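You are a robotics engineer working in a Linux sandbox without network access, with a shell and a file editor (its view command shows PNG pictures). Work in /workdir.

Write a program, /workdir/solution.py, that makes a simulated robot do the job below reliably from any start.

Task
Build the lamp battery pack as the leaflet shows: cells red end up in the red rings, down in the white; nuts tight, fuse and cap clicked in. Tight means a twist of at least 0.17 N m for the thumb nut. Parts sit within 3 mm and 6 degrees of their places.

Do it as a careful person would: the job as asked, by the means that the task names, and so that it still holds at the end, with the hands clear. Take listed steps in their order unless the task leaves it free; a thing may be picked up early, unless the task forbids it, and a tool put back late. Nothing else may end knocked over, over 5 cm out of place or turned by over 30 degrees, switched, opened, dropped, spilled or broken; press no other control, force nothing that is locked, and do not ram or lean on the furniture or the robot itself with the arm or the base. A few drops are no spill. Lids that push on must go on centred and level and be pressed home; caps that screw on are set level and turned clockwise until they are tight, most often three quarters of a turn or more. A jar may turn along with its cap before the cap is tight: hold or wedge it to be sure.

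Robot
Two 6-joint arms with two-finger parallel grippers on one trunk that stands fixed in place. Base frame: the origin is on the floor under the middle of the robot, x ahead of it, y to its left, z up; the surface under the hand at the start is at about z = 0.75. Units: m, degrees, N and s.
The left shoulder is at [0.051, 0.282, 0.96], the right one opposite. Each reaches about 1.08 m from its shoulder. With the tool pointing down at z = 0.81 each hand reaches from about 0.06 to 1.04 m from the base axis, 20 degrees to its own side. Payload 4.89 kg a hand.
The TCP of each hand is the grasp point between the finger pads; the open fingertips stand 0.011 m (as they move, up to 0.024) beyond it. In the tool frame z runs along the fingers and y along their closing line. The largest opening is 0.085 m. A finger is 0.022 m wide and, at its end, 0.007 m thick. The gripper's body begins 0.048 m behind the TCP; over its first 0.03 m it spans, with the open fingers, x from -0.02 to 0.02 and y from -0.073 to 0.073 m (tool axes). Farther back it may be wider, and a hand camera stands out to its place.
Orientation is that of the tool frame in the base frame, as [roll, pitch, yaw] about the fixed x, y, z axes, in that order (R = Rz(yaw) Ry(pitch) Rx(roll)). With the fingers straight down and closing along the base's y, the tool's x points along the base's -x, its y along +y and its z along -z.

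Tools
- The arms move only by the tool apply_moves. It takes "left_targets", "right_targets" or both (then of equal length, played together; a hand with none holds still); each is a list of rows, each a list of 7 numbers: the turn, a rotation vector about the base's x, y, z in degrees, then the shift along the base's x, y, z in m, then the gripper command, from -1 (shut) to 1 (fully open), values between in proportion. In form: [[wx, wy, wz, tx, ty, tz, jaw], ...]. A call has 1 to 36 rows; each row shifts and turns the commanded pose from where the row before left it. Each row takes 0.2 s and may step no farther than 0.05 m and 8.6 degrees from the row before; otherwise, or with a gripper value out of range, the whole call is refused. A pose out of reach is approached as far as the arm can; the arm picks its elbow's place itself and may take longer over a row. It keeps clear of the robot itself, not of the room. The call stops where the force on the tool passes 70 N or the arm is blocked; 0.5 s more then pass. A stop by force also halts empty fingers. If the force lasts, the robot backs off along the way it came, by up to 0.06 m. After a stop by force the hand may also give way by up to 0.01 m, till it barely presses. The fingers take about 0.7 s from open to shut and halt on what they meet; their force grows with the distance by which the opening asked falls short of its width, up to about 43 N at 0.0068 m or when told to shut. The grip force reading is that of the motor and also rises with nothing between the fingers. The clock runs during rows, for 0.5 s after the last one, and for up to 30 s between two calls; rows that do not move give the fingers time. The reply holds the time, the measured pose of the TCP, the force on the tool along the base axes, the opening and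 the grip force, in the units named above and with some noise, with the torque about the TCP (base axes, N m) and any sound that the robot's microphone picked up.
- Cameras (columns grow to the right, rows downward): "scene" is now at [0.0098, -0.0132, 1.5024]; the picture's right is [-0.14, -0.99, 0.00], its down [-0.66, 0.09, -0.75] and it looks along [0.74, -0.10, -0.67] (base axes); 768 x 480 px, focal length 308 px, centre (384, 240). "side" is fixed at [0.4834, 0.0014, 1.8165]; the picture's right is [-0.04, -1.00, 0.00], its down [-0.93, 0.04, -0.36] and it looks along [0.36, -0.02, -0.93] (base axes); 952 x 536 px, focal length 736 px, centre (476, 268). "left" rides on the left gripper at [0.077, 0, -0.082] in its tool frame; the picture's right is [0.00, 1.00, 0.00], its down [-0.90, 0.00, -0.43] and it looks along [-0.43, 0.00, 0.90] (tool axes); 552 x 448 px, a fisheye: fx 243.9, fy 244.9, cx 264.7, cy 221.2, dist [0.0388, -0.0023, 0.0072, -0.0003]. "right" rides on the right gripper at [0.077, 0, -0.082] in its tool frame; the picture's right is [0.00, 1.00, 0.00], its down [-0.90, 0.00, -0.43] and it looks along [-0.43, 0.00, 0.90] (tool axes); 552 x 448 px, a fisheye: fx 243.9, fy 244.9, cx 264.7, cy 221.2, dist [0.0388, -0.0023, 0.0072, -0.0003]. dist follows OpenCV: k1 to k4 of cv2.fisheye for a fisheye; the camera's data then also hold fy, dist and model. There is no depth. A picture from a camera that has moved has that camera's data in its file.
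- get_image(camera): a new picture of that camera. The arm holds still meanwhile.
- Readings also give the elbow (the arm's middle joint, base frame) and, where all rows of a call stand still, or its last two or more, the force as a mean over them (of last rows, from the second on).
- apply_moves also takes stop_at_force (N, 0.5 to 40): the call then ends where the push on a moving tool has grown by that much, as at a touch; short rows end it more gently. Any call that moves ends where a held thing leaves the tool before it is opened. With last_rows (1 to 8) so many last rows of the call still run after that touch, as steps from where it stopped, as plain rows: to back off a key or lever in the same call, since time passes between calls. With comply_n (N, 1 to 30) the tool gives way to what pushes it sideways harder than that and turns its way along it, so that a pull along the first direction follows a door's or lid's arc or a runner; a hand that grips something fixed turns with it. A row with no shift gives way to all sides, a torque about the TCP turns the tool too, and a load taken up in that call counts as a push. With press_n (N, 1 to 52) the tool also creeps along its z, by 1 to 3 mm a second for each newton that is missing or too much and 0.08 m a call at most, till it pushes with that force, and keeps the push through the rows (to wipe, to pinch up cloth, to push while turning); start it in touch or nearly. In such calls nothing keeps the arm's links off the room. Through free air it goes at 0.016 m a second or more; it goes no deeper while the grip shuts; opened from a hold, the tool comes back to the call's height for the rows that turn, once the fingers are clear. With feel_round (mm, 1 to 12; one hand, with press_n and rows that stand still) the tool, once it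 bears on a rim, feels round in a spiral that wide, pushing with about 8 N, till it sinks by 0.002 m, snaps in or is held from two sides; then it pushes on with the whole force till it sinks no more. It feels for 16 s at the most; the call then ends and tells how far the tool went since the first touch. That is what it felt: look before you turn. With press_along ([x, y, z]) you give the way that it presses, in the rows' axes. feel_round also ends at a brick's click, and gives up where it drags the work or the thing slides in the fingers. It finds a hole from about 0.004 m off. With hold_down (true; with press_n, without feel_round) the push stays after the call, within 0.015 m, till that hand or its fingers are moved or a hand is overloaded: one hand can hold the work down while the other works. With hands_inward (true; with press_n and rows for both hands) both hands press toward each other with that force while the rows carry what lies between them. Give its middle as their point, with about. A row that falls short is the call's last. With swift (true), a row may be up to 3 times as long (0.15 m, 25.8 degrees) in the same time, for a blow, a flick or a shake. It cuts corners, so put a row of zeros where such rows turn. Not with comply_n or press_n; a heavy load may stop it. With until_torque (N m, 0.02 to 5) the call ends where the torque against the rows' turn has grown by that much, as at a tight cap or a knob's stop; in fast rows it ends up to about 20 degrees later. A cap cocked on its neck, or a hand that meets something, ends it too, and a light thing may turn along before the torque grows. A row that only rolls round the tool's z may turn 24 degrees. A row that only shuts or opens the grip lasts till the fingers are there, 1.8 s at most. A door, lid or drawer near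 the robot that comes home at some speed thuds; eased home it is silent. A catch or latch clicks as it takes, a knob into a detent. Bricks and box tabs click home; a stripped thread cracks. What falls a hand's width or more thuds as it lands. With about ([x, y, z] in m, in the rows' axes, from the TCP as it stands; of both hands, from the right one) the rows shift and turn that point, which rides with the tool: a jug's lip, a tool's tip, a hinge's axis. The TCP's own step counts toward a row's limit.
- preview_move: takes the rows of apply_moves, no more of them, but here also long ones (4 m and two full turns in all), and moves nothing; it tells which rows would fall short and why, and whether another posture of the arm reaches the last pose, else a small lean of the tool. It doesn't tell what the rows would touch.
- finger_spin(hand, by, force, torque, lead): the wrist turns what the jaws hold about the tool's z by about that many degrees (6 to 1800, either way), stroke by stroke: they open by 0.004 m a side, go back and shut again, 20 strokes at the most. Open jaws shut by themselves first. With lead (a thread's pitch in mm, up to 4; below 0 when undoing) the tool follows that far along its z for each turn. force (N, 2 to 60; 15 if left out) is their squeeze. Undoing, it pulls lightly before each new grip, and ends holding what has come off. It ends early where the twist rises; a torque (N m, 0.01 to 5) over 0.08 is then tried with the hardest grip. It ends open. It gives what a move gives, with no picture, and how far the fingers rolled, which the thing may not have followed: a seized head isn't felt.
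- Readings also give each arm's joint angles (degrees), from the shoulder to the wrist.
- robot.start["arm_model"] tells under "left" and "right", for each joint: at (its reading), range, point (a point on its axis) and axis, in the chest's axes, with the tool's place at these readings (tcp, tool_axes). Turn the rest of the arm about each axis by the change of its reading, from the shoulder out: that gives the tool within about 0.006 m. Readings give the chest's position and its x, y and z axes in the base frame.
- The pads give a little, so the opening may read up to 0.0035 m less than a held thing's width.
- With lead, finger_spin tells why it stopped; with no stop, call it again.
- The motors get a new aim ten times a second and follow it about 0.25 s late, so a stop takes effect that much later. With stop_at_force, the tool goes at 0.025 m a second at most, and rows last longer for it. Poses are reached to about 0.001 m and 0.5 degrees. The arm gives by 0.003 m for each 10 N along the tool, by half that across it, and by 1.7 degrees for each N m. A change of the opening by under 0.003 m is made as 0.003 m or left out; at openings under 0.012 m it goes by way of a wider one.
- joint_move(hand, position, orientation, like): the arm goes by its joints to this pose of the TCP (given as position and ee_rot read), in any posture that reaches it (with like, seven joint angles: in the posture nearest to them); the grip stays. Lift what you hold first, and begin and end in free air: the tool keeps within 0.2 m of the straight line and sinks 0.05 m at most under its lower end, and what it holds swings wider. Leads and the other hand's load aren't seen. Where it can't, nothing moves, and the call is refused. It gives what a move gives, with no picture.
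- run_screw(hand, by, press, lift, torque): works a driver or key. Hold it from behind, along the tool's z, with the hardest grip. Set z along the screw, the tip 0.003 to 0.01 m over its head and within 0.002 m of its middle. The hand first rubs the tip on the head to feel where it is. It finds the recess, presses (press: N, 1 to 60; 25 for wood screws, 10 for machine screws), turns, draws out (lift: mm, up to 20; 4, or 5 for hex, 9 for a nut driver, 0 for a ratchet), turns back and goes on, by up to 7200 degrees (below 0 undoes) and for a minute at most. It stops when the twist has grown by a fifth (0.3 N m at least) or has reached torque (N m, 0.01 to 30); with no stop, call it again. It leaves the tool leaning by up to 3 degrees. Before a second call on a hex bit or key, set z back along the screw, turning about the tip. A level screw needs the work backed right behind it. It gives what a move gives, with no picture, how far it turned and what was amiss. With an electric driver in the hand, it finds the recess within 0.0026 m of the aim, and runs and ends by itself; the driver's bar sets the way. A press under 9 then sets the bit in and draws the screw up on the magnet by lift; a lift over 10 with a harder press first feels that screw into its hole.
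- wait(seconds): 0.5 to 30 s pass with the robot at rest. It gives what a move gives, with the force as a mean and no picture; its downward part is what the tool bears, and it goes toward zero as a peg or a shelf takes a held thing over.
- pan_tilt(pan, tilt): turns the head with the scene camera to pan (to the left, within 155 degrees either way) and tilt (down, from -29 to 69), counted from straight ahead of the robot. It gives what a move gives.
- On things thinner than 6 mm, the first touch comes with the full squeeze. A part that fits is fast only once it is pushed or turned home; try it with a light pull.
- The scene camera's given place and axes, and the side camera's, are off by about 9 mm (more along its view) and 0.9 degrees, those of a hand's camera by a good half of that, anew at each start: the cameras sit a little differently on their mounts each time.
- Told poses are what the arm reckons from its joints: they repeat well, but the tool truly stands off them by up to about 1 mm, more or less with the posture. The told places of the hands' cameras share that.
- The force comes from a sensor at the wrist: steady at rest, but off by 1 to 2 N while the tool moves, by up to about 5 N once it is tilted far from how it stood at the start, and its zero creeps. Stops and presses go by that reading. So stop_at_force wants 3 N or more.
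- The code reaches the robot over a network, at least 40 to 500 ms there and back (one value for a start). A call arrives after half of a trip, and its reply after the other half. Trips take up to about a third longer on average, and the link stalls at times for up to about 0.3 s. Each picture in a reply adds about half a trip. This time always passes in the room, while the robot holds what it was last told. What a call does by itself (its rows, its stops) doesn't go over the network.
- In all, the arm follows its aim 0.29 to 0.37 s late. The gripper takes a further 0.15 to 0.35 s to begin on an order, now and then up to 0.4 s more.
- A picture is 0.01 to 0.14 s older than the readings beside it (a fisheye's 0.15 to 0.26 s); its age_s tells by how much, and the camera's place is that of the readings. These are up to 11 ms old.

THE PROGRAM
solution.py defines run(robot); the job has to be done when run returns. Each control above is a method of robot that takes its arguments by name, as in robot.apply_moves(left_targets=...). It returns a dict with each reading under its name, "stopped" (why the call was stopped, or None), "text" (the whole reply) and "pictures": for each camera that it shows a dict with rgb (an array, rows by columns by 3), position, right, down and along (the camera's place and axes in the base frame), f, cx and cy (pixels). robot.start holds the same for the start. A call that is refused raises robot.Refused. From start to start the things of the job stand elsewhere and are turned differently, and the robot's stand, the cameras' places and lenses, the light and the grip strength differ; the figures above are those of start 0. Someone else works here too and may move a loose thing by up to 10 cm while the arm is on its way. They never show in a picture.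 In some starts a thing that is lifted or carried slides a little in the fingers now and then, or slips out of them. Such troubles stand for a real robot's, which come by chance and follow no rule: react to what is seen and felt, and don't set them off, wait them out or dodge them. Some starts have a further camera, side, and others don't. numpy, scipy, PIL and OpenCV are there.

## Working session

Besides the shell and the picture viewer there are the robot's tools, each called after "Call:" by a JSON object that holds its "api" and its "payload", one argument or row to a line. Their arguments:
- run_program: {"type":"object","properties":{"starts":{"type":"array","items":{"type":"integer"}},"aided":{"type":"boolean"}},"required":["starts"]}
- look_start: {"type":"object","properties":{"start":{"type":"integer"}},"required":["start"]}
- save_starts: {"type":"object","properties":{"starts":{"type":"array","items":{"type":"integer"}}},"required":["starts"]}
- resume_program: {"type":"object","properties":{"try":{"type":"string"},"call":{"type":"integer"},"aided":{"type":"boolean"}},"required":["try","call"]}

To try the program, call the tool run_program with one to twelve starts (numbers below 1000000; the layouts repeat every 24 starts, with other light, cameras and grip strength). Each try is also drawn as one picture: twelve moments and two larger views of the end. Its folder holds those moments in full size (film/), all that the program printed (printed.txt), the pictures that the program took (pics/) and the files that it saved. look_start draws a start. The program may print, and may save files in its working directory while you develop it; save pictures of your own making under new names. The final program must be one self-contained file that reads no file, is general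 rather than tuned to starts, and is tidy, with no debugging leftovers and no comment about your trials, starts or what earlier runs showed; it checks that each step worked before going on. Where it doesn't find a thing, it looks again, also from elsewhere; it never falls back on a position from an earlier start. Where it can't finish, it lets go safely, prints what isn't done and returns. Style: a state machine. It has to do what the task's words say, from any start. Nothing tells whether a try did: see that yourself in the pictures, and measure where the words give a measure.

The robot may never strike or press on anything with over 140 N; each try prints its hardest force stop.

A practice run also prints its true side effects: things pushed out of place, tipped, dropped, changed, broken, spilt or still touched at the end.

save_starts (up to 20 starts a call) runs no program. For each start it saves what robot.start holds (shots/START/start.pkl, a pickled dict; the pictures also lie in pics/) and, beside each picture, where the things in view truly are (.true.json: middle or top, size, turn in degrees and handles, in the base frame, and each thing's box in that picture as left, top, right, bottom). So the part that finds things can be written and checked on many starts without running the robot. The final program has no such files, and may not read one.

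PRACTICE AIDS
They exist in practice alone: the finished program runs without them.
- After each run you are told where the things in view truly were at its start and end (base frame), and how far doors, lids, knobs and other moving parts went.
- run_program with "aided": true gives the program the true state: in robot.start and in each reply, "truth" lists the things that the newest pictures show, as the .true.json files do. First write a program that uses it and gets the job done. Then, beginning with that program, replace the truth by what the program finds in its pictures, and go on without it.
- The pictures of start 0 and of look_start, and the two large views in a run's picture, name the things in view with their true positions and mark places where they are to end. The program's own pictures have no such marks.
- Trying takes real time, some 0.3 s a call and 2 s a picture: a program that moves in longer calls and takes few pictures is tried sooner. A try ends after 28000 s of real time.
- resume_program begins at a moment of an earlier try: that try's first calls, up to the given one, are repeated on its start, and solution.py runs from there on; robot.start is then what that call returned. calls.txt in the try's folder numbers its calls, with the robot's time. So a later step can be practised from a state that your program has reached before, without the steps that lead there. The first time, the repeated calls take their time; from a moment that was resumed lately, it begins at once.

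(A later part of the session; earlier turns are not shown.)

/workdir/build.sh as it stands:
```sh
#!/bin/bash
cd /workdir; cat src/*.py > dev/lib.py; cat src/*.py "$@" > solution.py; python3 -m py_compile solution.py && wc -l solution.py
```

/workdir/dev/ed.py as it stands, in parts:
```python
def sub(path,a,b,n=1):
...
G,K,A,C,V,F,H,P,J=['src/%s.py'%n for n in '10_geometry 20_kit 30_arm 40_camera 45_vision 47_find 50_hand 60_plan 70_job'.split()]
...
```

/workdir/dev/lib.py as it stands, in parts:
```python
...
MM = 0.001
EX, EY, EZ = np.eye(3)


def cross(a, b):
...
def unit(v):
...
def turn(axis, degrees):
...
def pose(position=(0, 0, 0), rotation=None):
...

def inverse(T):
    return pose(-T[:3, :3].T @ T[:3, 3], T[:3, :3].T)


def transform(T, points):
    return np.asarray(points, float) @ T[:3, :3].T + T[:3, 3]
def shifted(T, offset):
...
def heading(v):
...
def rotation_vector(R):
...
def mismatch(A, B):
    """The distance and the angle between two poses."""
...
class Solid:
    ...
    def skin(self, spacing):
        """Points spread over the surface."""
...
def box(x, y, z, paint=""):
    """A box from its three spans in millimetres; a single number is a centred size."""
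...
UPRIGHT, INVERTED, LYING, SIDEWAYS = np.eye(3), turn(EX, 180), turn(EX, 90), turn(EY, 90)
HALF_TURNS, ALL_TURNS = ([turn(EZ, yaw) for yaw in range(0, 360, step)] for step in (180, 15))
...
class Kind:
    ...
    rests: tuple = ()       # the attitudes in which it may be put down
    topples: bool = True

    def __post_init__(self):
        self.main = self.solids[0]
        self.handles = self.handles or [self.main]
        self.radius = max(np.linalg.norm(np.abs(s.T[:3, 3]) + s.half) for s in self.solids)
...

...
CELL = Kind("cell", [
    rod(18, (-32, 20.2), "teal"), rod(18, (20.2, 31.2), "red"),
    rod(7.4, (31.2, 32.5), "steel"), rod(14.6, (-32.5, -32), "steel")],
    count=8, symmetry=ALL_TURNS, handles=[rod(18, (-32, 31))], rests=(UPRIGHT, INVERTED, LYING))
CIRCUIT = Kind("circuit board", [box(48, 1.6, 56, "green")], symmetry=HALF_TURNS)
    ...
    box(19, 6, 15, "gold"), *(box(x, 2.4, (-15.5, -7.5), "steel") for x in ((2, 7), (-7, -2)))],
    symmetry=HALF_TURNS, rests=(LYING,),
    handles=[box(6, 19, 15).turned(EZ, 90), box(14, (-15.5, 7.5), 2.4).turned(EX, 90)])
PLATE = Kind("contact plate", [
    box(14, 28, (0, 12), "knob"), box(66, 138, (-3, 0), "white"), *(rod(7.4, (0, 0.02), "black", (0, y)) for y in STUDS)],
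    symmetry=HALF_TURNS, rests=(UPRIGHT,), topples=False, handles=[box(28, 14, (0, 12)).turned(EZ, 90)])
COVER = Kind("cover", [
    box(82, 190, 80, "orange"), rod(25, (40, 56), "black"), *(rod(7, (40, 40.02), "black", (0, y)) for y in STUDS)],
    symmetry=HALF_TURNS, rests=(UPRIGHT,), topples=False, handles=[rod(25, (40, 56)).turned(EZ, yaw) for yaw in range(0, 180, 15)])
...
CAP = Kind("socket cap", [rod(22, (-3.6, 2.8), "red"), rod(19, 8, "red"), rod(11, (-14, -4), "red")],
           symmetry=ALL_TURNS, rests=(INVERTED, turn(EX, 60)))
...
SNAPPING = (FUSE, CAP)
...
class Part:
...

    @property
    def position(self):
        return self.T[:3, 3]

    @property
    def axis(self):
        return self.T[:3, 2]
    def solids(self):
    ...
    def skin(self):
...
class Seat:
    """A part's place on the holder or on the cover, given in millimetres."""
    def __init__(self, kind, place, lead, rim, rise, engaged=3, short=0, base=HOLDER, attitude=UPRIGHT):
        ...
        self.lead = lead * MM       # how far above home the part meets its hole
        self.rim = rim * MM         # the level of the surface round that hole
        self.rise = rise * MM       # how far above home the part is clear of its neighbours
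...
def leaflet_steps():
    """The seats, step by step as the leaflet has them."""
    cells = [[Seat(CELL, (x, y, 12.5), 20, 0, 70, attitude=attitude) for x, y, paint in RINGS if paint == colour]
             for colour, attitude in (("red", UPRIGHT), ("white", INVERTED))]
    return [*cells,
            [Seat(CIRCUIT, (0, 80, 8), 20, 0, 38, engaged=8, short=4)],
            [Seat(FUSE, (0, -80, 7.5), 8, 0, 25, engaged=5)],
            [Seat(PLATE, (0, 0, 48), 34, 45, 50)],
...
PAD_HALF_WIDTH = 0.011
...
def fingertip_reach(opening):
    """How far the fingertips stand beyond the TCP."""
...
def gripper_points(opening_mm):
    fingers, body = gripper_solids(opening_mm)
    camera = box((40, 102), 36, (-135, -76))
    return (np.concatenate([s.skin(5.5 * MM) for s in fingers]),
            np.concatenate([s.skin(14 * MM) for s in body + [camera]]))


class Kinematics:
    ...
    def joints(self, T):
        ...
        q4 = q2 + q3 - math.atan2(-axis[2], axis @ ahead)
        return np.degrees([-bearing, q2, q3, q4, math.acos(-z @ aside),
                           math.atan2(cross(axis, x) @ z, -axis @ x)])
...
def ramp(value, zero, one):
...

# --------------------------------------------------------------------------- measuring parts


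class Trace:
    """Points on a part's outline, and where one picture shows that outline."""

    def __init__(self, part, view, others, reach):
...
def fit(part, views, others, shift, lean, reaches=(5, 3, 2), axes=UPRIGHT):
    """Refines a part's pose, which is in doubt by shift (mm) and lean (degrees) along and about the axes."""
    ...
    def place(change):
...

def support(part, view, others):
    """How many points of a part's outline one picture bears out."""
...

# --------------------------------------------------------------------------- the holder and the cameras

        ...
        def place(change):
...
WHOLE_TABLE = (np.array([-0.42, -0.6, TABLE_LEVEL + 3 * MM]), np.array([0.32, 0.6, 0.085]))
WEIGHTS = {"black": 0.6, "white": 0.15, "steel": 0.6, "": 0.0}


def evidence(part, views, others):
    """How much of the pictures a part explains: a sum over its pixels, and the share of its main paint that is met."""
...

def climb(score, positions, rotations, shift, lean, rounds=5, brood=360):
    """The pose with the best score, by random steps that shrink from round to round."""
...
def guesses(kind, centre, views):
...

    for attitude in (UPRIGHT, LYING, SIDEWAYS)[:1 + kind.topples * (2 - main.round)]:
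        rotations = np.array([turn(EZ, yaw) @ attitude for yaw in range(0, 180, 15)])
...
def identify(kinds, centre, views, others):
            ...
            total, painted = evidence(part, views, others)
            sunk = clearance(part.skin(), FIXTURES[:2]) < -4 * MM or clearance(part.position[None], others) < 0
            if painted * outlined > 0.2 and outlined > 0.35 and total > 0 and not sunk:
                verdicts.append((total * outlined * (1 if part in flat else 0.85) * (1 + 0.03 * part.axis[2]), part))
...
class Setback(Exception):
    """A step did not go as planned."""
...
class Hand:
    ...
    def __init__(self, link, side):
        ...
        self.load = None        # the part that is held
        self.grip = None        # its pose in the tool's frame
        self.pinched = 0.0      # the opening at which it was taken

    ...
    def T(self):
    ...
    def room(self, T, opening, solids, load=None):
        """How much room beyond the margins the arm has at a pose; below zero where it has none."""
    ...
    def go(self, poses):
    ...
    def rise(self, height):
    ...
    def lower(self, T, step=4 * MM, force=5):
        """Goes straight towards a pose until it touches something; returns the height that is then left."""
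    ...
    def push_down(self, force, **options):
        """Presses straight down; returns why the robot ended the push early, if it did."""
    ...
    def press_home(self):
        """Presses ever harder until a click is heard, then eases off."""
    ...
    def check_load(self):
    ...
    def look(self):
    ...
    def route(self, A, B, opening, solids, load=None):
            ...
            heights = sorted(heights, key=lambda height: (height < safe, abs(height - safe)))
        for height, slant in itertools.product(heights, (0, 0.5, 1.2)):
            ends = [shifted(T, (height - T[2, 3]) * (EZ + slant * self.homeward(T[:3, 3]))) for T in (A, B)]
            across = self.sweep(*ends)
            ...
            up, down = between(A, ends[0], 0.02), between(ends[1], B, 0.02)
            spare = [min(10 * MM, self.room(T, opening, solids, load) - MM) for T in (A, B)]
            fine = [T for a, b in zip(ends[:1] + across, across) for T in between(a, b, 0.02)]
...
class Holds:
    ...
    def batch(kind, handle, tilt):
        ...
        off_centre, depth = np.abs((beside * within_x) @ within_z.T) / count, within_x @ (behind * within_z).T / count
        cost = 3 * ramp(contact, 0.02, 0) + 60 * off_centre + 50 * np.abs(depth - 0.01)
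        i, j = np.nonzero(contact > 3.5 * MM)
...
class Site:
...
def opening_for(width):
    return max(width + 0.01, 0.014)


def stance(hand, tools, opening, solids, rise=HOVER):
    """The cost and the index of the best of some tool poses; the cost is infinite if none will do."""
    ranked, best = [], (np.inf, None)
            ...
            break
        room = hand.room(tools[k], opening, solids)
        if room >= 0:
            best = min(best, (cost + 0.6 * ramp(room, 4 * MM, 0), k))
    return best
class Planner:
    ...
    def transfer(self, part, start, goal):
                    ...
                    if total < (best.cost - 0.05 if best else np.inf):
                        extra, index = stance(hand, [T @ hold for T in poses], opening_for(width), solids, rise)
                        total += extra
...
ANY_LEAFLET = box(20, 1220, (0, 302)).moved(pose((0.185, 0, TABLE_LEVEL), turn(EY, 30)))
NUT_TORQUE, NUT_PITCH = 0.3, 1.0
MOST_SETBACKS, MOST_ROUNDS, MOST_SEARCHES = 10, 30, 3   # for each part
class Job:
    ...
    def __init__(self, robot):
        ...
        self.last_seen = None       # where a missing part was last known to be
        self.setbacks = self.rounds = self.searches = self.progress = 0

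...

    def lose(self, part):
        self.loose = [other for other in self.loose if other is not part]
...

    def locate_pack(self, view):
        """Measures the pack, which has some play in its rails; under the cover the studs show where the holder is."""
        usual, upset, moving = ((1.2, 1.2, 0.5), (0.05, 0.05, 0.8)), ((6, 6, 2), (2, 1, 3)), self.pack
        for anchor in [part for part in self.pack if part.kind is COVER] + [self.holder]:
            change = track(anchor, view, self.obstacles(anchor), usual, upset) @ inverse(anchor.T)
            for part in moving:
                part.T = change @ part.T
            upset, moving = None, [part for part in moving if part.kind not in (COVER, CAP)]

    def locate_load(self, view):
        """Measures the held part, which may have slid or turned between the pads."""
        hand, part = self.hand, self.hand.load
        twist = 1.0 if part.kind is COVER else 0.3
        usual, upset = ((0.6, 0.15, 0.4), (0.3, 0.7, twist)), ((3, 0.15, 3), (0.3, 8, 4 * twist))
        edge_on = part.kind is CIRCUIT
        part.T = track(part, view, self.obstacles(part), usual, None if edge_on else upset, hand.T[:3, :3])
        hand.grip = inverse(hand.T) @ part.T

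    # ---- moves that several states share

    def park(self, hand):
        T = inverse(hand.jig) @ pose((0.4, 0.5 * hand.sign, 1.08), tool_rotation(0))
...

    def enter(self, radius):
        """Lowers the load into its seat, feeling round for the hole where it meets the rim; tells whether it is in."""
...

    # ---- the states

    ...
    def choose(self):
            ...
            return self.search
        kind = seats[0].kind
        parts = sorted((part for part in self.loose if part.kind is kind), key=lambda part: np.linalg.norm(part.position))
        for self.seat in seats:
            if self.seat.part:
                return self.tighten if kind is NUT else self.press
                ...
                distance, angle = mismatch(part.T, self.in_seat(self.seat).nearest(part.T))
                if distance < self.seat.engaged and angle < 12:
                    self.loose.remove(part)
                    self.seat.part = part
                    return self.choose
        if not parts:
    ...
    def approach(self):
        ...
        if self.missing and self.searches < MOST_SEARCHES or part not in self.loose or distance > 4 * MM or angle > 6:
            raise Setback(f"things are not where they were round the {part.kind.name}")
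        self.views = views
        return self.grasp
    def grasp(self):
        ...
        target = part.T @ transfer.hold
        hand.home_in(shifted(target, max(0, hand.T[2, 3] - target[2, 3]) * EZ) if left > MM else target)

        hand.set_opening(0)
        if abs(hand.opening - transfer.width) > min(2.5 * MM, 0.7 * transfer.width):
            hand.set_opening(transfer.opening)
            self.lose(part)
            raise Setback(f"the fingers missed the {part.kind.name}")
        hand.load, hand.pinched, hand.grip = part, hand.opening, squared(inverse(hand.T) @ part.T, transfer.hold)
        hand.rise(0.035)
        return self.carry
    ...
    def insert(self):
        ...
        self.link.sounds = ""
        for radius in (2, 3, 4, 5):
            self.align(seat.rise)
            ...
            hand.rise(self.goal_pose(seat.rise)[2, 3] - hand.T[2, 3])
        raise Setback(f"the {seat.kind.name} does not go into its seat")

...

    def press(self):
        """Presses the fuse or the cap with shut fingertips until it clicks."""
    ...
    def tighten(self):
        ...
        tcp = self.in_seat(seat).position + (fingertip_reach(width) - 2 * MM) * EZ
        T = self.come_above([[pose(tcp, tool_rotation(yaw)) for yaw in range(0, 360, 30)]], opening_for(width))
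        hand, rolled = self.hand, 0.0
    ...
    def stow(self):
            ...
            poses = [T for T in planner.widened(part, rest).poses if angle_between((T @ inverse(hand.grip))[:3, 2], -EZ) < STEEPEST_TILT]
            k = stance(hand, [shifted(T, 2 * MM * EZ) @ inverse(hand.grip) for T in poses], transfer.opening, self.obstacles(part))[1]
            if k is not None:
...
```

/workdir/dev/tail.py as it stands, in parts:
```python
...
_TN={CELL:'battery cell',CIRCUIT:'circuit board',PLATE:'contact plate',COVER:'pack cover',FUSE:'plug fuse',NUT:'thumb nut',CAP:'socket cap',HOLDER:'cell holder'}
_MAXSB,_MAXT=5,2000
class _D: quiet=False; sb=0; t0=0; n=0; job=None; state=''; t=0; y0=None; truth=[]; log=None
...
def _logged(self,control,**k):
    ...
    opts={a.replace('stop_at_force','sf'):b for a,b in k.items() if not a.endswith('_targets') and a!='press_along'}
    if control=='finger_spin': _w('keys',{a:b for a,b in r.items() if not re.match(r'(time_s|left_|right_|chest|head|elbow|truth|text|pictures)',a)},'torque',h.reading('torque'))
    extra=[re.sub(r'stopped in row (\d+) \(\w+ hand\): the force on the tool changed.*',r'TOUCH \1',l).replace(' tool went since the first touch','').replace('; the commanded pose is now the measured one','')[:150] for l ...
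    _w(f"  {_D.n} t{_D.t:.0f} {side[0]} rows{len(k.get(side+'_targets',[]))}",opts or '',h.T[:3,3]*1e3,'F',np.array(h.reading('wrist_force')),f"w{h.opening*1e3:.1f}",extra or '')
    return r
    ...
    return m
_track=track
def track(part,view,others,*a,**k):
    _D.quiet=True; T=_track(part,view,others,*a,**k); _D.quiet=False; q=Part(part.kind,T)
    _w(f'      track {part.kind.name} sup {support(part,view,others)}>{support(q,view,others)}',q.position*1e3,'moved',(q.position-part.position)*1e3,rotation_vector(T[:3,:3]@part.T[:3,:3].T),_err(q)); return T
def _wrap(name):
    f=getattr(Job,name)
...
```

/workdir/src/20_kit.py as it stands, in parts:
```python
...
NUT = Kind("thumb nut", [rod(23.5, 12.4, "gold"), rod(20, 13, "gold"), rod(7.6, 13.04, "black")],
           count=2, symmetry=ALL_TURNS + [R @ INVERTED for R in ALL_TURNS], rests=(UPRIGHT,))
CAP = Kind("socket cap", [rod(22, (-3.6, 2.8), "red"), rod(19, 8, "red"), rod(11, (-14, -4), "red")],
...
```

```bash
cd /workdir && cat dev/ed.py dev/t_insp.py dev/ctx.sh dev/t_ins.py dev/t_plan.py; cp -r src /tmp/src_013
```

```text
def sub(path,a,b,n=1):
    path='/workdir/'+path; s=open(path).read(); assert s.count(a)>=1,(path,a); open(path,'w').write(s.replace(a,b) if n==0 else s.replace(a,b,n))
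G,K,A,C,V,F,H,P,J=['src/%s.py'%n for n in '10_geometry 20_kit 30_arm 40_camera 45_vision 47_find 50_hand 60_plan 70_job'.split()]
T='dev/tail.py'
from t_grip import *
for run in sys.argv[1:]:
    L=open(f'/workdir/runs/{run}/dev.log').read().split('== ')
    for blk in L:
        if not blk.startswith('search'): continue
        ns=[int(x) for x in re.findall(r'(\d+) look',blk)]; V=[load(run,n) for n in ns]
        if not V or len(V[0].fitted)<4 or any(p.kind is PLATE for p in V[0].fitted): continue
        V=[v for v in V if np.linalg.norm(v.eye[:2])<0.2][:3]
        if len(V)<3: continue
        v=V[0]; hold=Part(HOLDER,ortho(v.holder.T)); seats=[s for st in leaflet_steps() for s in st][:10]
        P=[Part(s.kind,hold.T@s.home) for s in seats]; there=[any(np.linalg.norm(f.position-p.position)<0.006 for f in v.fitted) for p in P]
        out=[]
        for p,t in zip(P,there):
            o=FIXTURES+hold.solids()+[s for q,u in zip(P,there) if u and q is not p for s in q.solids()]
            q=Part(p.kind,p.T); m=fit(q,V,o,1,1,(3,2)); f=Part(p.kind,p.T@pose(rotation=INVERTED)); mf=fit(f,V,o,1,1,(3,2))
            e,ef=evidence(q,V,o),evidence(f,V,o)
            out.append(f"{'+' if t else '-'}{m:.2f}/{mf:.2f} {e[0]:.0f}/{ef[0]:.0f} p{e[1]:.1f}")
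        print(run[4:],ns[0],' | '.join(out))
#!/bin/bash
# ctx.sh run nth before after : lines round the nth setback
n=$(grep -n "SETBACK" runs/$1/dev.log | sed -n "${2}p" | cut -d: -f1)
sed -n "$((n-$3)),$((n+${4:-0}))p" runs/$1/dev.log | sed -e 's/  */ /g' -e 's/\[ /[/g' -e "s/'//g" | cut -c1-190
"""statistics of the insertions in dev.log"""
import sys,re,numpy as np,collections
np.set_printoptions(precision=1,suppress=True,linewidth=200)
num=lambda s:np.array([float(x) for x in s.split()])
tot=collections.Counter()
for run in sys.argv[2:]:
    L=open(f'/workdir/runs/{run}/dev.log').read().split('\n'); kind=None; st=''
    for i,l in enumerate(L):
        if 'PLAN' in l: m=re.match(r'\s*PLAN (.*) (left|right) \[(.*?)\] -> \[(.*?)\] (\w+) cost (\S+) tilts \[(.*?)\] camera (\S+) hold \[(.*?)\]',l); kind=m[1]; plan=m
        if l.startswith('=='): st=l.split()[1]
        if st=='insert' and kind and sys.argv[1] in kind:
            if 'track '+kind in l: e1=re.search(r'err \[(.*?)\]',l); e1=num(e1[1]) if e1 else np.zeros(3)*np.nan
            if 'track holder' in l: e2=re.search(r'err \[(.*?)\]',l); e2=num(e2[1]) if e2 else np.zeros(3)*np.nan; sup=re.search(r'>(\d+)',l)[1]
            m=re.search(r"rows(\d+) \{'sf': 5\} \[(.*?)\]",l)
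            if m and 'look' not in L[i+1]:
                nxt=L[i+1]; fr='feel_round' in nxt; res='straight'
                if fr:
                    d=re.search(r'the \w+: \[(.*?)\]',nxt); d=np.array(eval(d[1]))*1e3 if d else np.zeros(3); res='felt-in' if d[2]<-4 else 'STUCK'
                tot[res]+=1
                if fr: print(run[4:],l.split()[0],plan[2][0],num(plan[4])[:2].round(0),'cam',plan[8],'tilt',plan[7],'hold',num(plan[9]),'relerr',(e1-e2)[:2],'sup',sup,res,d,re.search(r"round': (\d)",nxt)[1],nxt.split('hand): ')[-1][:30] if 'hand): ' in nxt else '')
print(tot)
from off import *
from truth import truth
NAME={'battery cell':CELL,'circuit board':CIRCUIT,'contact plate':PLATE,'pack cover':COVER,'plug fuse':FUSE,'thumb nut':NUT,'socket cap':CAP}
def parts_of(s):
    T=truth(s); y0=[t for t in T if t['name']=='contact plate'][0]['centre'][1]+0.22; P=[]
    for t in T:
        k=NAME.get(t['name'])
        if not k: continue
        R=turn(EZ,t['yaw']+90)@turn(EX,-t['tilt'])
        if k is CIRCUIT: R=np.eye(3)
        if k is CELL and t['tilt']==50: R=turn(EY,50)
        if k is CELL and abs(t['tilt']-90)<2: R=turn(EZ,t['yaw']+180)@turn(EX,90)
        if k is FUSE: R=turn(EZ,t['yaw']+90)@turn(EX,-90)
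        P.append(Part(k,pose(truthT(t,y0)-R@((k.skin.min(0)+k.skin.max(0))/2),R)))
    return y0,P
class R0:
    start={'chest position':[0,0,0.96],'left_gripper_width':0.085,'right_gripper_width':0.085}
def tilt(T): return angle_between(T[:3,2],-EZ)
if __name__=='__main__':
  for s in map(int,sys.argv[1:]):
    y0,P=parts_of(s); J=Job(R0); J.loose=P; J.backdrop=Part(LEAFLET,pose((0.2 if s==12 else 0.19,0,TABLE_LEVEL))).solids()
    for h in J.hands: h.jig=pose((0.84,y0,0.788))
    out=[]; t0=time.time()
    for n in range(40):
        try: st=J.choose()
        except Setback as e: out.append('FAIL '+str(e)); break
        if st.__name__=='finish': break
        t=J.transfer; A,B=t.start@t.hold,t.goal@t.hold
        rise=J.seat.rise-J.seat.short if J.seat else 0.02
        way=t.hand.route(shifted(A,0.035*EZ),shifted(B,rise*EZ),t.width,J.obstacles(t.part),transform(inverse(t.hold),t.part.kind.skin))
        out.append(f"{t.part.kind.name.split()[-1][:3]}{t.hand.side[0].upper()}{tilt(A):.0f}>{tilt(B):.0f}"+('' if J.seat else '*%d'%round(t.goal[2,2]))+("w%.0f"%(t.width*1e3) if t.part.kind is FUSE else "")+(f"({t.cost:.1f})" if t.cost>3.5 else '')+('NOWAY' if way is None else ''))
        t.part.T=t.goal
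        if J.seat: J.loose.remove(t.part); J.seat.part=t.part; J.seat.fast=True; t.part.T=shifted(t.goal,-J.seat.short*EZ)
    print(s,'y%d'%round(y0*100),'%.0fs'%(time.time()-t0),' '.join(out).replace('cel',''),flush=True)
```

```bash
cd /workdir/dev && cat > /tmp/e1.py <<'EOF'
from ed import *
import re
# geometry
sub(G,'''def inverse(T):
    return pose(-T[:3, :3].T @ T[:3, 3], T[:3, :3].T)


''','')
sub(G,'''EX, EY, EZ = np.eye(3)
''','''EX, EY, EZ = np.eye(3)
inverse = np.linalg.inv
''')
sub(A,'math.acos(-z @ aside)','math.acos(np.clip(-z @ aside, -1, 1))')
sub(A,'''    camera = box((40, 102), 36, (-135, -76))
    return (np.concatenate([s.skin(5.5 * MM) for s in fingers]),
''','''    camera = box((40, 102), 36, (-135, -76))
    tips = [(x, s * opening_mm * MM / 2, fingertip_reach(opening_mm * MM))
            for x in np.linspace(-PAD_HALF_WIDTH, PAD_HALF_WIDTH, 15) for s in (1, -1)]
    return (np.concatenate([s.skin(5.5 * MM) for s in fingers] + [tips]),
''')
# kit
sub(K,'''    topples: bool = True

    def __post_init__(self):
        self.main = self.solids[0]
''','''    attitudes: tuple = (UPRIGHT, LYING)     # those in which it may be found, either way up

    def __post_init__(self):
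        self.main, self.topples = self.solids[0], len(self.attitudes) > 1
''')
sub(K,'symmetry=HALF_TURNS, rests=(LYING,),\n','symmetry=HALF_TURNS, rests=(LYING,), attitudes=(UPRIGHT, LYING, SIDEWAYS),\n')
sub(K,'topples=False','attitudes=(UPRIGHT,)',0)
sub(K,'Seat(CELL, (x, y, 12.5), 20, 0, 70, attitude=attitude)','Seat(CELL, (x, y, 12.5), 20, 0, 70, engaged=14, attitude=attitude)')
sub(K,'20, 0, 38, engaged=8, short=4)','20, 0, 38, engaged=13, short=4)')
sub(K,'8, 0, 25, engaged=5)','8, -3, 25, engaged=7)')
sub(K,'# the level of the surface round that hole','# the level that the fingertips have to stay above')
sub(F,'(UPRIGHT, LYING, SIDEWAYS)[:1 + kind.topples * (2 - main.round)]','kind.attitudes')
# vision
s=open('/workdir/'+V).read(); f=open('/workdir/'+F).read()
ev=f[f.index('def evidence'):f.index('def climb')]
f=f.replace(ev,'').replace('WEIGHTS = {"black": 0.6, "white": 0.15, "steel": 0.6, "": 0.0}\n','')
open('/workdir/'+F,'w').write(f)
old=s[s.index('def support'):s.index('# --------------------------------------------------------------------------- the holder and')]
new=ev+'''def track(part, view, others, closing):
    """The pose of a held part in one picture. It may have slid down between the pads, which close along the given line."""
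    across = unit(cross(closing, EZ))
    axes = np.stack([across, closing, cross(across, closing)], 1)
    near = Part(part.kind, part.T)
    met = fit(near, [view], others, (0.4, 0.15, 2.5), (0.3, 0.5, 1.0 if part.kind is COVER else 0.3), axes=axes)
    if met < 0.5 and part.kind is not CIRCUIT:
        far = max((Part(part.kind, shifted(part.T, -by * MM * axes[:, 2])) for by in range(4, 25, 4)),
                  key=lambda slid: evidence(slid, [view], others)[0])
        if fit(far, [view], others, (0.7, 0.15, 3), (0.3, 0.5, 1), (6, 3, 2), axes) > met + 0.2 \\
                and evidence(far, [view], others)[0] > evidence(near, [view], others)[0] + 350:
            return far.T
    return near.T


'''
s=s.replace(old,new).replace('measuring parts\n\n\n','measuring parts\n\nWEIGHTS = {"black": 0.6, "white": 0.15, "steel": 0.6, "": 0.0}   # how telling the dull paints are\n\n\n',1)
open('/workdir/'+V,'w').write(s)
# hand
sub(H,'''        self.grip = None        # its pose in the tool's frame
''','''        self.grip = None        # its pose in the tool's frame, as last measured
        self.settled = None     # that pose when it was taken, or after its last slide
''')
sub(H,'''        for height, slant in itertools.product(heights, (0, 0.5, 1.2)):
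''','''        for wanted, height, slant in itertools.product((10 * MM, 0), heights, (0, 0.5, 1.2)):
''')
sub(H,'spare = [min(10 * MM, self.room','spare = [min(wanted, self.room')
# plan
sub(P,'cost = 3 * ramp(contact, 0.02, 0) + 60','cost = 3 * ramp(contact, 0.02, 0) + 4 * ramp(contact, 0.008, 0.004) + 60')
sub(P,'''    return max(width + 0.01, 0.014)
''','''    """The opening with which the fingers go round a thing of this width."""
    return max(width + 0.01, 0.014) if width else 0.0
''')
sub(P,'''def stance(hand, tools, opening, solids, rise=HOVER):
    """The cost and the index of the best of some tool poses; the cost is infinite if none will do."""''','''def stance(hand, tools, width, solids, rise=HOVER):
    """The cost and the index of the best of some tool poses for a pinch; the cost is infinite if none will do."""''')
sub(P,'''        room = hand.room(tools[k], opening, solids)
        if room >= 0:
''','''        room = hand.room(tools[k], opening_for(width), solids)
        if room >= 0 and (room := min(room, hand.room(tools[k], width, solids))) >= 0:
''')
sub(P,'for T in poses], opening_for(width), solids, rise)','for T in poses], width, solids, rise)')
# job
s=open('/workdir/'+J).read()
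def cut(s,a,b,new): 
    i=s.index(a); j=s.index(b,i); return s[:i]+new+s[j:]
s=cut(s,'    def locate_pack','    # ---- moves that','''    def locate_pack(self, view):
        """Measures the pack, which has some play in its rails; under the cover the studs show where the holder is."""
        moving = self.pack
        for anchor in [part for part in self.pack if part.kind is COVER] + [self.holder]:
            seen = Part(anchor.kind, anchor.T)
            fit(seen, [view], self.obstacles(anchor), (1.2, 1.2, 0.4), (0.05, 0.05, 0.8), (4, 2))
            change = seen.T @ inverse(anchor.T)
            for part in moving:
                part.T = change @ part.T
            moving = [part for part in moving if part.kind not in (COVER, CAP)]

    def locate_load(self, view):
        """Measures how the held part lies in the fingers."""
        hand, part = self.hand, self.hand.load
        expected = Part(part.kind, hand.T @ hand.settled)
        part.T = track(expected, view, self.obstacles(part), hand.T[:3, 1])
        hand.grip = inverse(hand.T) @ part.T
        if mismatch(part.T, expected.T)[0] > 1.5 * MM:
            hand.settled = hand.grip

''')
s=s.replace('''    def lose(self, part):''','''    @property
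    def height(self):
        """How far the load is above its seat or its resting place."""
        return self.hand.T[2, 3] - self.goal_pose(0)[2, 3]

    def lose(self, part):''')
s=cut(s,'    def enter','    # ---- the states','''    def feel(self, spread):
        """Lowers a wide part over the studs, feeling round where they meet it; tells whether it is home."""
        hand, radius = self.hand, round(2 * spread)
        hand.lower(self.goal_pose(-3 * MM), 1.5 * MM)
        touched = hand.T
        if self.height > self.seat.engaged:
            hand.push_down(10, feel_round=radius)
            hand.check_load()
        return self.height < self.seat.engaged and np.linalg.norm((hand.T - touched)[:2, 3]) < (radius + 2) * MM

    def peck(self, spread):
        """Lowers a small part at one spot after another until it goes into its hole; tells whether it is in."""
        hand, seat, rim = self.hand, self.seat, None
        for along, across in PECKS:
            offset = turn(EZ, heading(hand.T[:3, 1])) @ (across, along, 0) * spread * MM
            if rim is not None:
                hand.go([shifted(hand.T, 3 * MM * EZ), shifted(self.goal_pose(self.height + 3 * MM), offset)])
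            deep = shifted(self.goal_pose(seat.short - 3 * MM), offset)
            hand.lower(deep, 1.5 * MM)
            rim = max(rim or 0, self.height)
            if seat.kind in SNAPPING and self.height < max(seat.engaged, rim - 1.6 * MM):
                hand.press_home()
                hand.check_load()
                return self.link.clicked or self.height < seat.engaged / 2
            if self.height < seat.engaged:
                if self.height > seat.short + 3 * MM:   # it rubs on its way in
                    hand.lower(deep, 1.5 * MM)
                return True
        return False

    def come_above(self, tool_sets, width):
        """Brings a hand above one of the tool poses, from the earliest set that a hand can reach, and returns that pose."""
        for tools, hand in itertools.product(tool_sets, sorted(self.hands, key=lambda hand: hand is not self.hand)):
            k = stance(hand, tools, width, self.obstacles(self.seat.part), 0.03)[1]
            if k is not None:
                self.take_turn(hand)
                hand.travel(shifted(tools[k], 0.03 * EZ), self.obstacles(), opening_for(width))
                before = self.in_seat(self.seat).position
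                self.locate_pack(hand.look())
                return shifted(tools[k], self.in_seat(self.seat).position - before)
        raise Setback(f"no hand reaches the {self.seat.kind.name}")

''')
s=cut(s,'''        for radius in (2, 3, 4, 5):''','''        raise Setback(f"the {seat.kind.name} does not go''','''        enter = self.feel if seat.kind in (PLATE, COVER) else self.peck
        for spread in (1, 1.5, 2):
            self.align(seat.rise)
            if hand.lower(self.goal_pose(seat.lead + 6 * MM)) < 2 * MM:
                self.align(seat.lead + 4 * MM)
                if enter(spread):
                    return self.release
            hand.rise(seat.rise - self.height)
''')
s=s.replace('range(0, 360, 30)]], opening_for(width))','range(0, 360, 30)]], width)')
s=s.replace('for T in poses], transfer.opening, self.obstacles(part))[1]','for T in poses], transfer.width, self.obstacles(part))[1]')
s=s.replace('''        hand.load, hand.pinched, hand.grip = part, hand.opening, squared(inverse(hand.T) @ part.T, transfer.hold)
''','''        hand.load, hand.pinched = part, hand.opening
        hand.grip = hand.settled = squared(inverse(hand.T) @ part.T, transfer.hold)
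''')
s=s.replace('''if left > MM else target)

''','''if left > MM else target)
        if np.ptp(part.skin()[:, 2]) < 8 * MM:   # a flat thing is taken with the fingertips on the ground
            hand.lower(shifted(target, -2.5 * MM * EZ), MM, 3)

''')
s=s.replace('''            raise Setback(f"things are not where they were round the {part.kind.name}")
''','''            return self.choose   # things are not where they were
''')
s=s.replace('if distance < self.seat.engaged and angle < 12:','if distance < min(self.seat.engaged, 8 * MM) and angle < 12:')
s=s.replace('''        kind = seats[0].kind
''','''        kind = seats[0].kind
        if kind is PLATE and not self.inspected:
            return self.inspect
''')
s=s.replace('''    def press(self):''','''    def inspect(self):
        """Looks over the parts in the holder from three sides, before the contact plate hides them."""
        views = self.tour(self.hand, HOLDER_TOUR[::3])
        self.locate_pack(views[0])
        self.inspected = True
        for part in self.pack[1:]:
            if fit(Part(part.kind, part.T), views, self.obstacles(part), 1, 1, (3, 2)) < 0.45:
                self.lose(part)
        return self.choose

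    def press(self):''')
s=s.replace('''        self.setbacks = self.rounds''','''        self.inspected = False
        self.setbacks = self.rounds''')
s=s.replace('''            self.loose.remove(part)
            seat.part, seat.fast = part,''','''            self.loose.remove(part)
            self.inspected = False
            seat.part, seat.fast = part,''')
s=s.replace('''NUT_TORQUE,''','''# Spots at which a hole is tried, in millimetres: along the pads and across them.
PECKS = [(0, 0), (1, 0), (-1, 0), (0, 0.8), (0, -0.8), (2, 0), (-2, 0), (0, 0), (1.2, 1), (-1.2, -1), (1.2, -1), (-1.2, 1)]
NUT_TORQUE,''',1)
open('/workdir/'+J,'w').write(s)
# tail
s=open('/workdir/'+T).read()
s=cut(s,'_track=track','def _wrap','''_track=track
def track(part,view,others,*a,**k):
    _D.quiet=True; T=_track(part,view,others,*a,**k); q=Part(part.kind,T); m=_fit(Part(part.kind,T),[view],others,0.01,0.01,(2,)); _D.quiet=False
    _w(f'      track {part.kind.name} met {m:.2f}',q.position*1e3,'moved',(q.position-part.position)*1e3,rotation_vector(T[:3,:3]@part.T[:3,:3].T),_err(q)); return T
''')
s=s.replace("_MAXSB,_MAXT=5,2000","_MAXSB,_MAXT=8,2600")
s=s.replace('''f"w{h.opening*1e3:.1f}",extra or '')''','''f"w{h.opening*1e3:.1f}",(f"h{_D.job.height*1e3:.1f}" if _D.state=='insert' else ''),extra or '')''')
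s=s.replace('''    if control=='finger_spin': _w('keys',''','''    if control=='finger_spin': _w('stopped:',r['stopped'],'keys',''')
open('/workdir/'+T,'w').write(s)
EOF
python3 /tmp/e1.py 2>&1 | tail -3 || true; PYTHONPATH=. python3 /tmp/e1.py && cd .. && ./build.sh dev/tail.py && python3 dev/names.py dev/lib.py
```

```text
  File "/tmp/e1.py", line 1, in <module>
    from ed import *
ModuleNotFoundError: No module named 'ed'
1890 solution.py
undefined x top
undefined y top
undefined yaw top
undefined R top
stored only set()
```

```bash
cd /workdir/dev && export OMP_NUM_THREADS=1 OPENBLAS_NUM_THREADS=1 && python3 -c "
from truth import truth
for s in (0,1,9): print([ (t['centre'],t['tilt']) for t in truth(s) if 'nut' in t['name']])
" ; (python3 t_plan.py 0 1 2 3 4 5 6 7 8 9 10 11 > /tmp/p1.txt 2>&1 &) ; python3 t_plan.py 12 13 14 15 16 17 18 19 20 21 22 23 > /tmp/p2.txt 2>&1; sleep 20; cat /tmp/p1.txt /tmp/p2.txt
```

```text
[([0.758, -0.097, 0.768], 0), ([0.783, -0.479, 0.763], 41)]
[([0.607, -0.306, 0.756], 0), ([0.835, -0.41, 0.768], 0)]
[([0.707, -0.17, 0.768], 0), ([0.78, -0.537, 0.762], 90)]
Traceback (most recent call last):
  File "/workdir/dev/t_plan.py", line 33, in <module>
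    if J.seat: J.loose.remove(t.part); J.seat.part=t.part; J.seat.fast=True; t.part.T=shifted(t.goal,-J.seat.short*EZ)
               ~~~~~~~~~~~~~~^^^^^^^^
ValueError: list.remove(x): x not in list
Traceback (most recent call last):
  File "/workdir/dev/t_plan.py", line 33, in <module>
    if J.seat: J.loose.remove(t.part); J.seat.part=t.part; J.seat.fast=True; t.part.T=shifted(t.goal,-J.seat.short*EZ)
               ~~~~~~~~~~~~~~^^^^^^^^
ValueError: list.remove(x): x not in list
```

```bash
cd /workdir/dev && export OMP_NUM_THREADS=1 OPENBLAS_NUM_THREADS=1 && python3 - <<'EOF'
from ed import *
sub(F,'''            sunk = clearance(part.skin(), FIXTURES[:2]) < -4 * MM or clearance(part.position[None], others) < 0
''','''            bore = 4 * MM * (kind is NUT)   # a nut may sit round a stud or a peg
            sunk = clearance(part.skin(), FIXTURES[:2]) < -4 * MM or clearance(part.position[None], others) < -bore
''')
sub('dev/t_plan.py','        try: st=J.choose()','        J.inspected=True\n        try: st=J.choose()')
EOF
cd .. && ./build.sh dev/tail.py && cd dev && (python3 t_plan.py 0 1 2 3 4 5 6 7 8 9 10 11 > /tmp/p1.txt 2>&1 &) ; python3 t_plan.py 12 13 14 15 16 17 18 19 20 21 22 23 > /tmp/p2.txt 2>&1; sleep 20; cat /tmp/p1.txt /tmp/p2.txt
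```

```text
1891 solution.py
0 y-6 4s R0>0 L0>0 L15>15 L8>8 L8>8 L15>15 L15>15 L23>23 boaL15>15 fusR60>30w19(7.1) plaR0>0 covR0>0 nutR0>0 nutR20>30 capL8>8(6.2)
1 y-1 3s R15>15 L0>0 L8>8 L0>0 L0>0 L8>8 L8>8 L15>15 boaL15>15 fusR45>45w19(8.6) plaR0>0 covR8>8 nutR0>0 nutR8>8 capL8>8(6.1)
2 y4 3s L15>15 L0>0 L15>15 L0>0 L0>0 L0>0 L8>8 L8>8 boaL15>15 fusR60>30w19(7.0) plaL8>8 covR15>15 nutR0>0 nutR15>15 capL0>0(6.1)
3 y-11 6s L15>15 R0>0 L8>8 L23>23 L15>15 L23>23 R23>23 L30>30 boaL15>15 fusL0>0*0w19(9.5) fusR60>30w19(6.8) plaR0>0 covR0>0 nutR0>0 nutR0>0 capL15>15(6.8)
4 y-11 5s L8>8 L15>15 L23>23 R23>23 L15>15 L23>23 R23>23 L30>30 boaL15>15 fusR45>45w19(8.7) plaR0>0 covR8>8 nutR0>0 nutR0>0 capL15>15(6.8)
5 y-11 6s R0>0 L23>23 L8>8 L23>23 L15>15 L23>23 R23>23 L30>30 boaL15>15 fusL0>0*0w19(9.6) fusR60>30w19(6.8) plaR0>0 covR0>0 nutR0>0 nutR0>0 capL15>15(6.8)
6 y-6 4s R0>0 L0>0 L8>8 L8>8 L8>8 L15>15 L15>15 L23>23 boaL15>15 fusR0>0*0w19(9.4) fusR60>30w19(6.8) plaR0>0 covR0>0 nutR0>0 nutR0>0 capL8>8(6.2)
7 y-1 4s L15>15 L0>0 L8>8 L0>0 L0>0 L8>8 L8>8 L15>15 boaL15>15 fusL0>0*0w23(10.1) fusR60>30w19(6.8) plaR0>0 covR8>8 nutL0>0 nutR0>0 capL8>8(6.1)
8 y-1 4s L8>8 L0>0 L8>8 L0>0 L0>0 L8>8 L8>8 L15>15 boaL15>15 fusL0>0*0w19(9.6) fusR60>30w19(6.8) plaR0>0 covR15>15 nutL0>0 nutR0>0 capL8>8(6.1)
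9 y-11 6s L8>8 R23>23 L23>23 L38>53(7.8) L15>15 L23>23 R23>23 L30>30 boaL15>15 fusR53>38w19(7.6) plaR0>0 covR0>0 nutR0>0 nutR47>45(7.4) capL15>15(6.8)
10 y-6 4s L0>0 L15>15 L15>15 L8>8 L8>8 L15>15 L15>15 L23>23 boaL15>15 fusR53>38w19(7.8) plaR0>0 covR0>0 nutR0>0 nutR18>53 capL8>8(6.2)
11 y-16 6s R0>0 R23>23 L15>15 R15>15 R15>15 R23>23 R15>15 L30>30 boaR15>15 fusR60>30w19(7.1) plaR0>0 covR0>0 nutR0>0 FAIL no way to fit a thumb nut
12 y-11 11s L8>8 L15>15 R33>8*0(3.6) L60>30 L23>23*0(4.6) R60>30 L15>15 L23>23 R23>23 L30>30 boaL15>15 covR0>0*1 fusR0>0*0w19(9.6) fusR60>30w19(6.9) plaR0>0 covR0>0 nutR0>0 nutR0>0 capL15>15(6.8)
13 y-6 5s R8>8 L0>0 L8>8 L8>8 L8>8 L15>15 L15>15 L23>23 boaL15>15 covR0>0*1 fusL0>0*0w19(9.6) fusR60>30w19(6.9) plaR0>0 covR0>0 nutR0>0 nutR15>15 capL8>8(6.2)
14 y-1 4s L0>0 L30>30 L0>0 L8>8 L0>0 L8>8 L8>8 L15>15 boaL15>15 fusR0>0*0w19(9.4) fusR60>30w19(6.8) plaR0>0 covR8>8 nutL0>0 nutR0>0 capL8>8(6.1)
15 y-6 9s L0>0 L15>15 L15>15 L45>45*1 R0>0 L8>8 L15>15 L15>15 L23>23 boaL15>15 fusL0>0*0w19(9.5) fusR60>30w19(6.8) plaR0>0 covR8>8 nutR0>0 FAIL no way to fit a thumb nut
16 y-16 6s R8>8 R0>0 L15>15 R23>23 R15>15 R23>23 R15>15 L30>30 boaR15>15 covR0>0*1 fusR45>45w19(8.6) plaR0>0 covR0>0 nutR0>0 nutR0>0 capR8>8(6.2)
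17 y-16 5s R0>0 R15>15 L23>23 L45>45(5.7) R15>15 R23>23 R15>15 L30>30 boaR15>15 fusR45>45w19(8.7) plaR0>0 covR0>0 nutR0>0 nutR0>0 capR8>8(6.2)
18 y4 3s L8>8 L0>0 L15>15 L0>0 L0>0 L0>0 L8>8 L8>8 boaL15>15 fusR0>0*0w19(9.4) fusR60>30w19(6.8) plaL8>8 covR8>8 nutR0>0 nutR15>15 capL0>0(6.1)
19 y-1 7s L15>15 L0>0 L8>8 L38>53*1 L0>0 L0>0 L8>8 L8>8 L15>15 boaL15>15 fusR0>0*0w19(9.5) fusR60>30w19(6.8) plaR0>0 covR8>8 nutL0>0 nutR0>0 capL8>8(6.1)
20 y-6 5s R15>15 L8>8 L15>15 L8>8 L8>8 L15>15 L15>15 L23>23 boaL15>15 fusL0>0*0w19(9.5) fusR60>30w19(6.8) plaR0>0 covR0>0 nutR0>0 nutR0>0 capL8>8(6.2)
21 y-11 5s L23>23 R0>0 L15>15 L23>23 L15>15 L23>23 R23>23 L30>30 boaL15>15 fusR8>8*0w19(10.6) fusR60>30w19(6.8) plaR0>0 covR0>0 nutR0>0 nutR0>0 capL15>15(6.8)
22 y-6 4s L15>15 L0>0 L15>15 L8>8 L8>8 L15>15 L15>15 L23>23 boaL15>15 fusL15>15*0w19(15.0) fusR60>30w19(6.8) plaR0>0 covR0>0 nutR0>0 nutR0>0 capL8>8(6.2)
23 y-16 5s R0>0 L30>30 L23>23 L38>53(7.5) R15>15 R23>23 R15>15 L30>30 boaR15>15 fusL8>8*0w23(11.7) fusR60>30w19(6.8) plaR0>0 covR0>0 nutR0>0 nutR0>0 capR8>8(6.2)
```

```bash
cd /workdir/dev && export OMP_NUM_THREADS=1 OPENBLAS_NUM_THREADS=1 && cat > /tmp/t1.py <<'EOF'
from t_plan import *
for s in (9,11,15):
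    y0,P=parts_of(s); J=Job(R0); J.loose=[p for p in P if p.kind is NUT]; J.backdrop=Part(LEAFLET,pose((0.19,0,TABLE_LEVEL))).solids()
    for h in J.hands: h.jig=pose((0.84,y0,0.788))
    for p in J.loose:
        if abs(p.axis[2])>0.5: continue
        print(s,p.position*1e3,p.axis,[t for t in truth(s) if 'nut' in t['name'] and t['tilt']>50])
        pl=J.planner(); o=pl.origin(p); print(' floor',o.floor)
        for rest in pl.resting_places(p):
            t=pl.transfer(p,o,pl.widened(p,rest)); print(' rest',t and (t.cost,t.hand.side,tilt(t.start@t.hold),tilt(t.goal@t.hold)))
        H=holds_of(NUT)
        for st in o.by_attitude():
            c=H.costs+H.costs_at(st[0],o.floor,0.4); 
            for g in (pose((0,0,0.0065)),pose((0,0,0.0065),INVERTED)):
                cc=c+H.costs_at(g,0,1)
                if np.isfinite(cc).any():
                    k=cc.argmin(); T=st[0]@pose(H.places[k],H.rotations[H.turn[k]]); print('   ',round(cc[k],1),round(tilt(T)),round(heading(T[:3,2])),[ (h.kinematics.joints(h.jig@T) if h.kinematics.joints(h.jig@T) is not None else None, round(h.room(T,0.0335,J.obstacles(p))*1e3,1), round(h.room(T,0.0235,J.obstacles(p))*1e3,1)) for h in J.hands][1])
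EOF
PYTHONPATH=. python3 /tmp/t1.py
```

```text
Traceback (most recent call last):
  File "/tmp/t1.py", line 1, in <module>
    from t_plan import *
  File "/workdir/dev/t_plan.py", line 1, in <module>
    from off import *
  File "/workdir/dev/off.py", line 2, in <module>
    from lib import *
  File "/workdir/dev/lib.py", line 14, in <module>
    import cv2
ModuleNotFoundError: No module named 'cv2'
```

Call:
{"api": "look_start", "payload": {
  "start": 11
}}

```text
time_s: 0.0
left_position: [0.6119, 0.1183, 1.0754]
left_ee_rot: [180.0, 0.0, 180.0]
left_wrist_force: [0.0, 0.0, 0.0]
left_torque: [0.0, 0.0, 0.0]
left_gripper_width: 0.0853
left_grasp_force: 0.1
left_joint angles: [16.3, 17.2, 0.0, 79.9, 97.1, 90.0, 16.3]
left_elbow: [0.179, 0.378, 1.3659]
right_position: [0.6763, -0.4037, 1.0679]
right_ee_rot: [-180.0, 0.0, 180.0]
right_wrist_force: [0.0, 0.0, 0.0]
right_torque: [0.0, 0.0, 0.0]
right_gripper_width: 0.0853
right_grasp_force: 0.1
right_joint angles: [-11.0, 15.6, 0.0, 83.1, 98.7, 90.0, -11.0]
right_elbow: [0.1738, -0.435, 1.3691]
chest position: [-0.0, 0.0001, 0.9599]
chest axes: [[1.0, 0.0, 0.0], [0.0, 1.0, 0.0], [0.0, 0.0, 1.0]]
head pan, tilt: [-9.8, 42.4]
pictures: runs/014_start11/pics/000_scene.png, runs/014_start11/pics/000_right.png, runs/014_start11/pics/000_left.png, runs/014_start11/pics/000_side.png
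```

```bash
cd /workdir/dev && export OMP_NUM_THREADS=1 OPENBLAS_NUM_THREADS=1 && cp /tmp/t1.py t_tmp.py && python3 t_tmp.py
```

```text
9 [ -60. -427.  -26.] [ 1.   -0.02  0.  ] [{'name': 'thumb nut', 'centre': [0.78, -0.537, 0.762], 'size': [0.024, 0.024, 0.013], 'yaw': 179.0, 'tilt': 90, 'foot_top_z': [0.745, 0.779], 'box': [-22, 216, -15, 224]}]
 floor -0.038
 rest None
    4.2 30 179 (array([-16.84,  65.89,  38.48,  75.32,  97.84, -13.8 ]), np.float64(-5.8), np.float64(-2.6))
    4.1 30 -1 (array([-24.16,  42.18, 106.3 , 176.44,  78.66, -20.33]), np.float64(-5.7), np.float64(-2.7))
    4.2 30 179 (array([-16.84,  65.89,  38.48,  75.32,  97.84, 166.2 ]), np.float64(-5.8), np.float64(-2.6))
    4.1 30 -1 (array([-24.16,  42.18, 106.3 , 176.44,  78.66, 159.67]), np.float64(-5.7), np.float64(-2.7))
11 [-114. -424.  -26.] [-1.  0.  0.] [{'name': 'thumb nut', 'centre': [0.726, -0.584, 0.762], 'size': [0.024, 0.024, 0.013], 'yaw': 0.0, 'tilt': 90, 'foot_top_z': [0.747, 0.776], 'box': [7, 215, 14, 224]}]
 floor -0.038
 rest None
    4.2 30 0 (array([-31.24,  38.81, 113.68, 178.76,  74.97, 152.29]), np.float64(-5.8), np.float64(-5.4))
    4.1 30 180 (array([-20.95,  57.72,  55.06,  84.45, 100.3 , 161.66]), np.float64(-5.7), np.float64(-5.4))
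    4.2 30 0 (array([-31.24,  38.81, 113.68, 178.76,  74.97, -27.71]), np.float64(-5.8), np.float64(-5.4))
    4.1 30 180 (array([-20.95,  57.72,  55.06,  84.45, 100.3 , -18.34]), np.float64(-5.7), np.float64(-5.4))
15 [-124. -421.  -26.] [ 1.   -0.03  0.  ] [{'name': 'thumb nut', 'centre': [0.716, -0.481, 0.762], 'size': [0.024, 0.024, 0.013], 'yaw': 178.0, 'tilt': 90, 'foot_top_z': [0.747, 0.776], 'box': [29, 234, 37, 243]}]
 floor -0.038
 rest None
    4.2 30 178 (array([-14.43,  54.25,  61.69,  86.52,  96.18, -10.81]), np.float64(-6.1), np.float64(-5.7))
    4.1 30 -2 (array([-21.06,  37.31, 118.76, 184.68,  80.6 , -16.66]), np.float64(-6.1), np.float64(-5.8))
    4.2 30 178 (array([-14.43,  54.25,  61.69,  86.52,  96.18, 169.19]), np.float64(-6.1), np.float64(-5.7))
    4.1 30 -2 (array([-21.06,  37.31, 118.76, 184.68,  80.6 , 163.34]), np.float64(-6.1), np.float64(-5.8))
```

```bash
cd /workdir/dev && export OMP_NUM_THREADS=1 OPENBLAS_NUM_THREADS=1 && python3 - <<'EOF'
from ed import *
sub(K,'''count=2, symmetry=ALL_TURNS + [R @ INVERTED for R in ALL_TURNS], rests=(UPRIGHT,))''','''count=2, symmetry=ALL_TURNS + [R @ INVERTED for R in ALL_TURNS], rests=(UPRIGHT, LYING),
           handles=[rod(23.5, 12.4), box(14, 13, 14).turned(EX, 90)])''')
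EOF
cd .. && ./build.sh dev/tail.py && cd dev && python3 t_plan.py 0 9 10 11 15
```

```text
1892 solution.py
0 y-6 4s R0>0 L0>0 L15>15 L8>8 L8>8 L15>15 L15>15 L23>23 boaL15>15 fusR60>30w19(7.1) plaR0>0 covR0>0 nutR0>0 nutR20>30 capL8>8(6.2)
9 y-11 5s L8>8 R23>23 L23>23 L38>53(7.8) L15>15 L23>23 R23>23 L30>30 boaL15>15 fusR53>38w19(7.6) plaR0>0 covR0>0 nutR0>0 nutR47>45(7.4) capL15>15(6.8)
10 y-6 3s L0>0 L15>15 L15>15 L8>8 L8>8 L15>15 L15>15 L23>23 boaL15>15 fusR53>38w19(7.8) plaR0>0 covR0>0 nutR0>0 nutR18>53 capL8>8(6.2)
11 y-16 13s R0>0 R23>23 L15>15 R15>15 R15>15 R23>23 R15>15 L30>30 boaR15>15 fusR60>30w19(7.1) plaR0>0 covR0>0 nutR0>0 nutR15>0*0(4.3) nutR60>30(3.6) capR8>8(6.2)
15 y-6 15s L0>0 L15>15 L15>15 L45>45*1 R0>0 L8>8 L15>15 L15>15 L23>23 boaL15>15 fusL0>0*0w19(9.5) fusR60>30w19(6.8) plaR0>0 covR8>8 nutR0>0 nutR30>0*0(4.7) nutL60>30(3.6) capL8>8(6.2)
```

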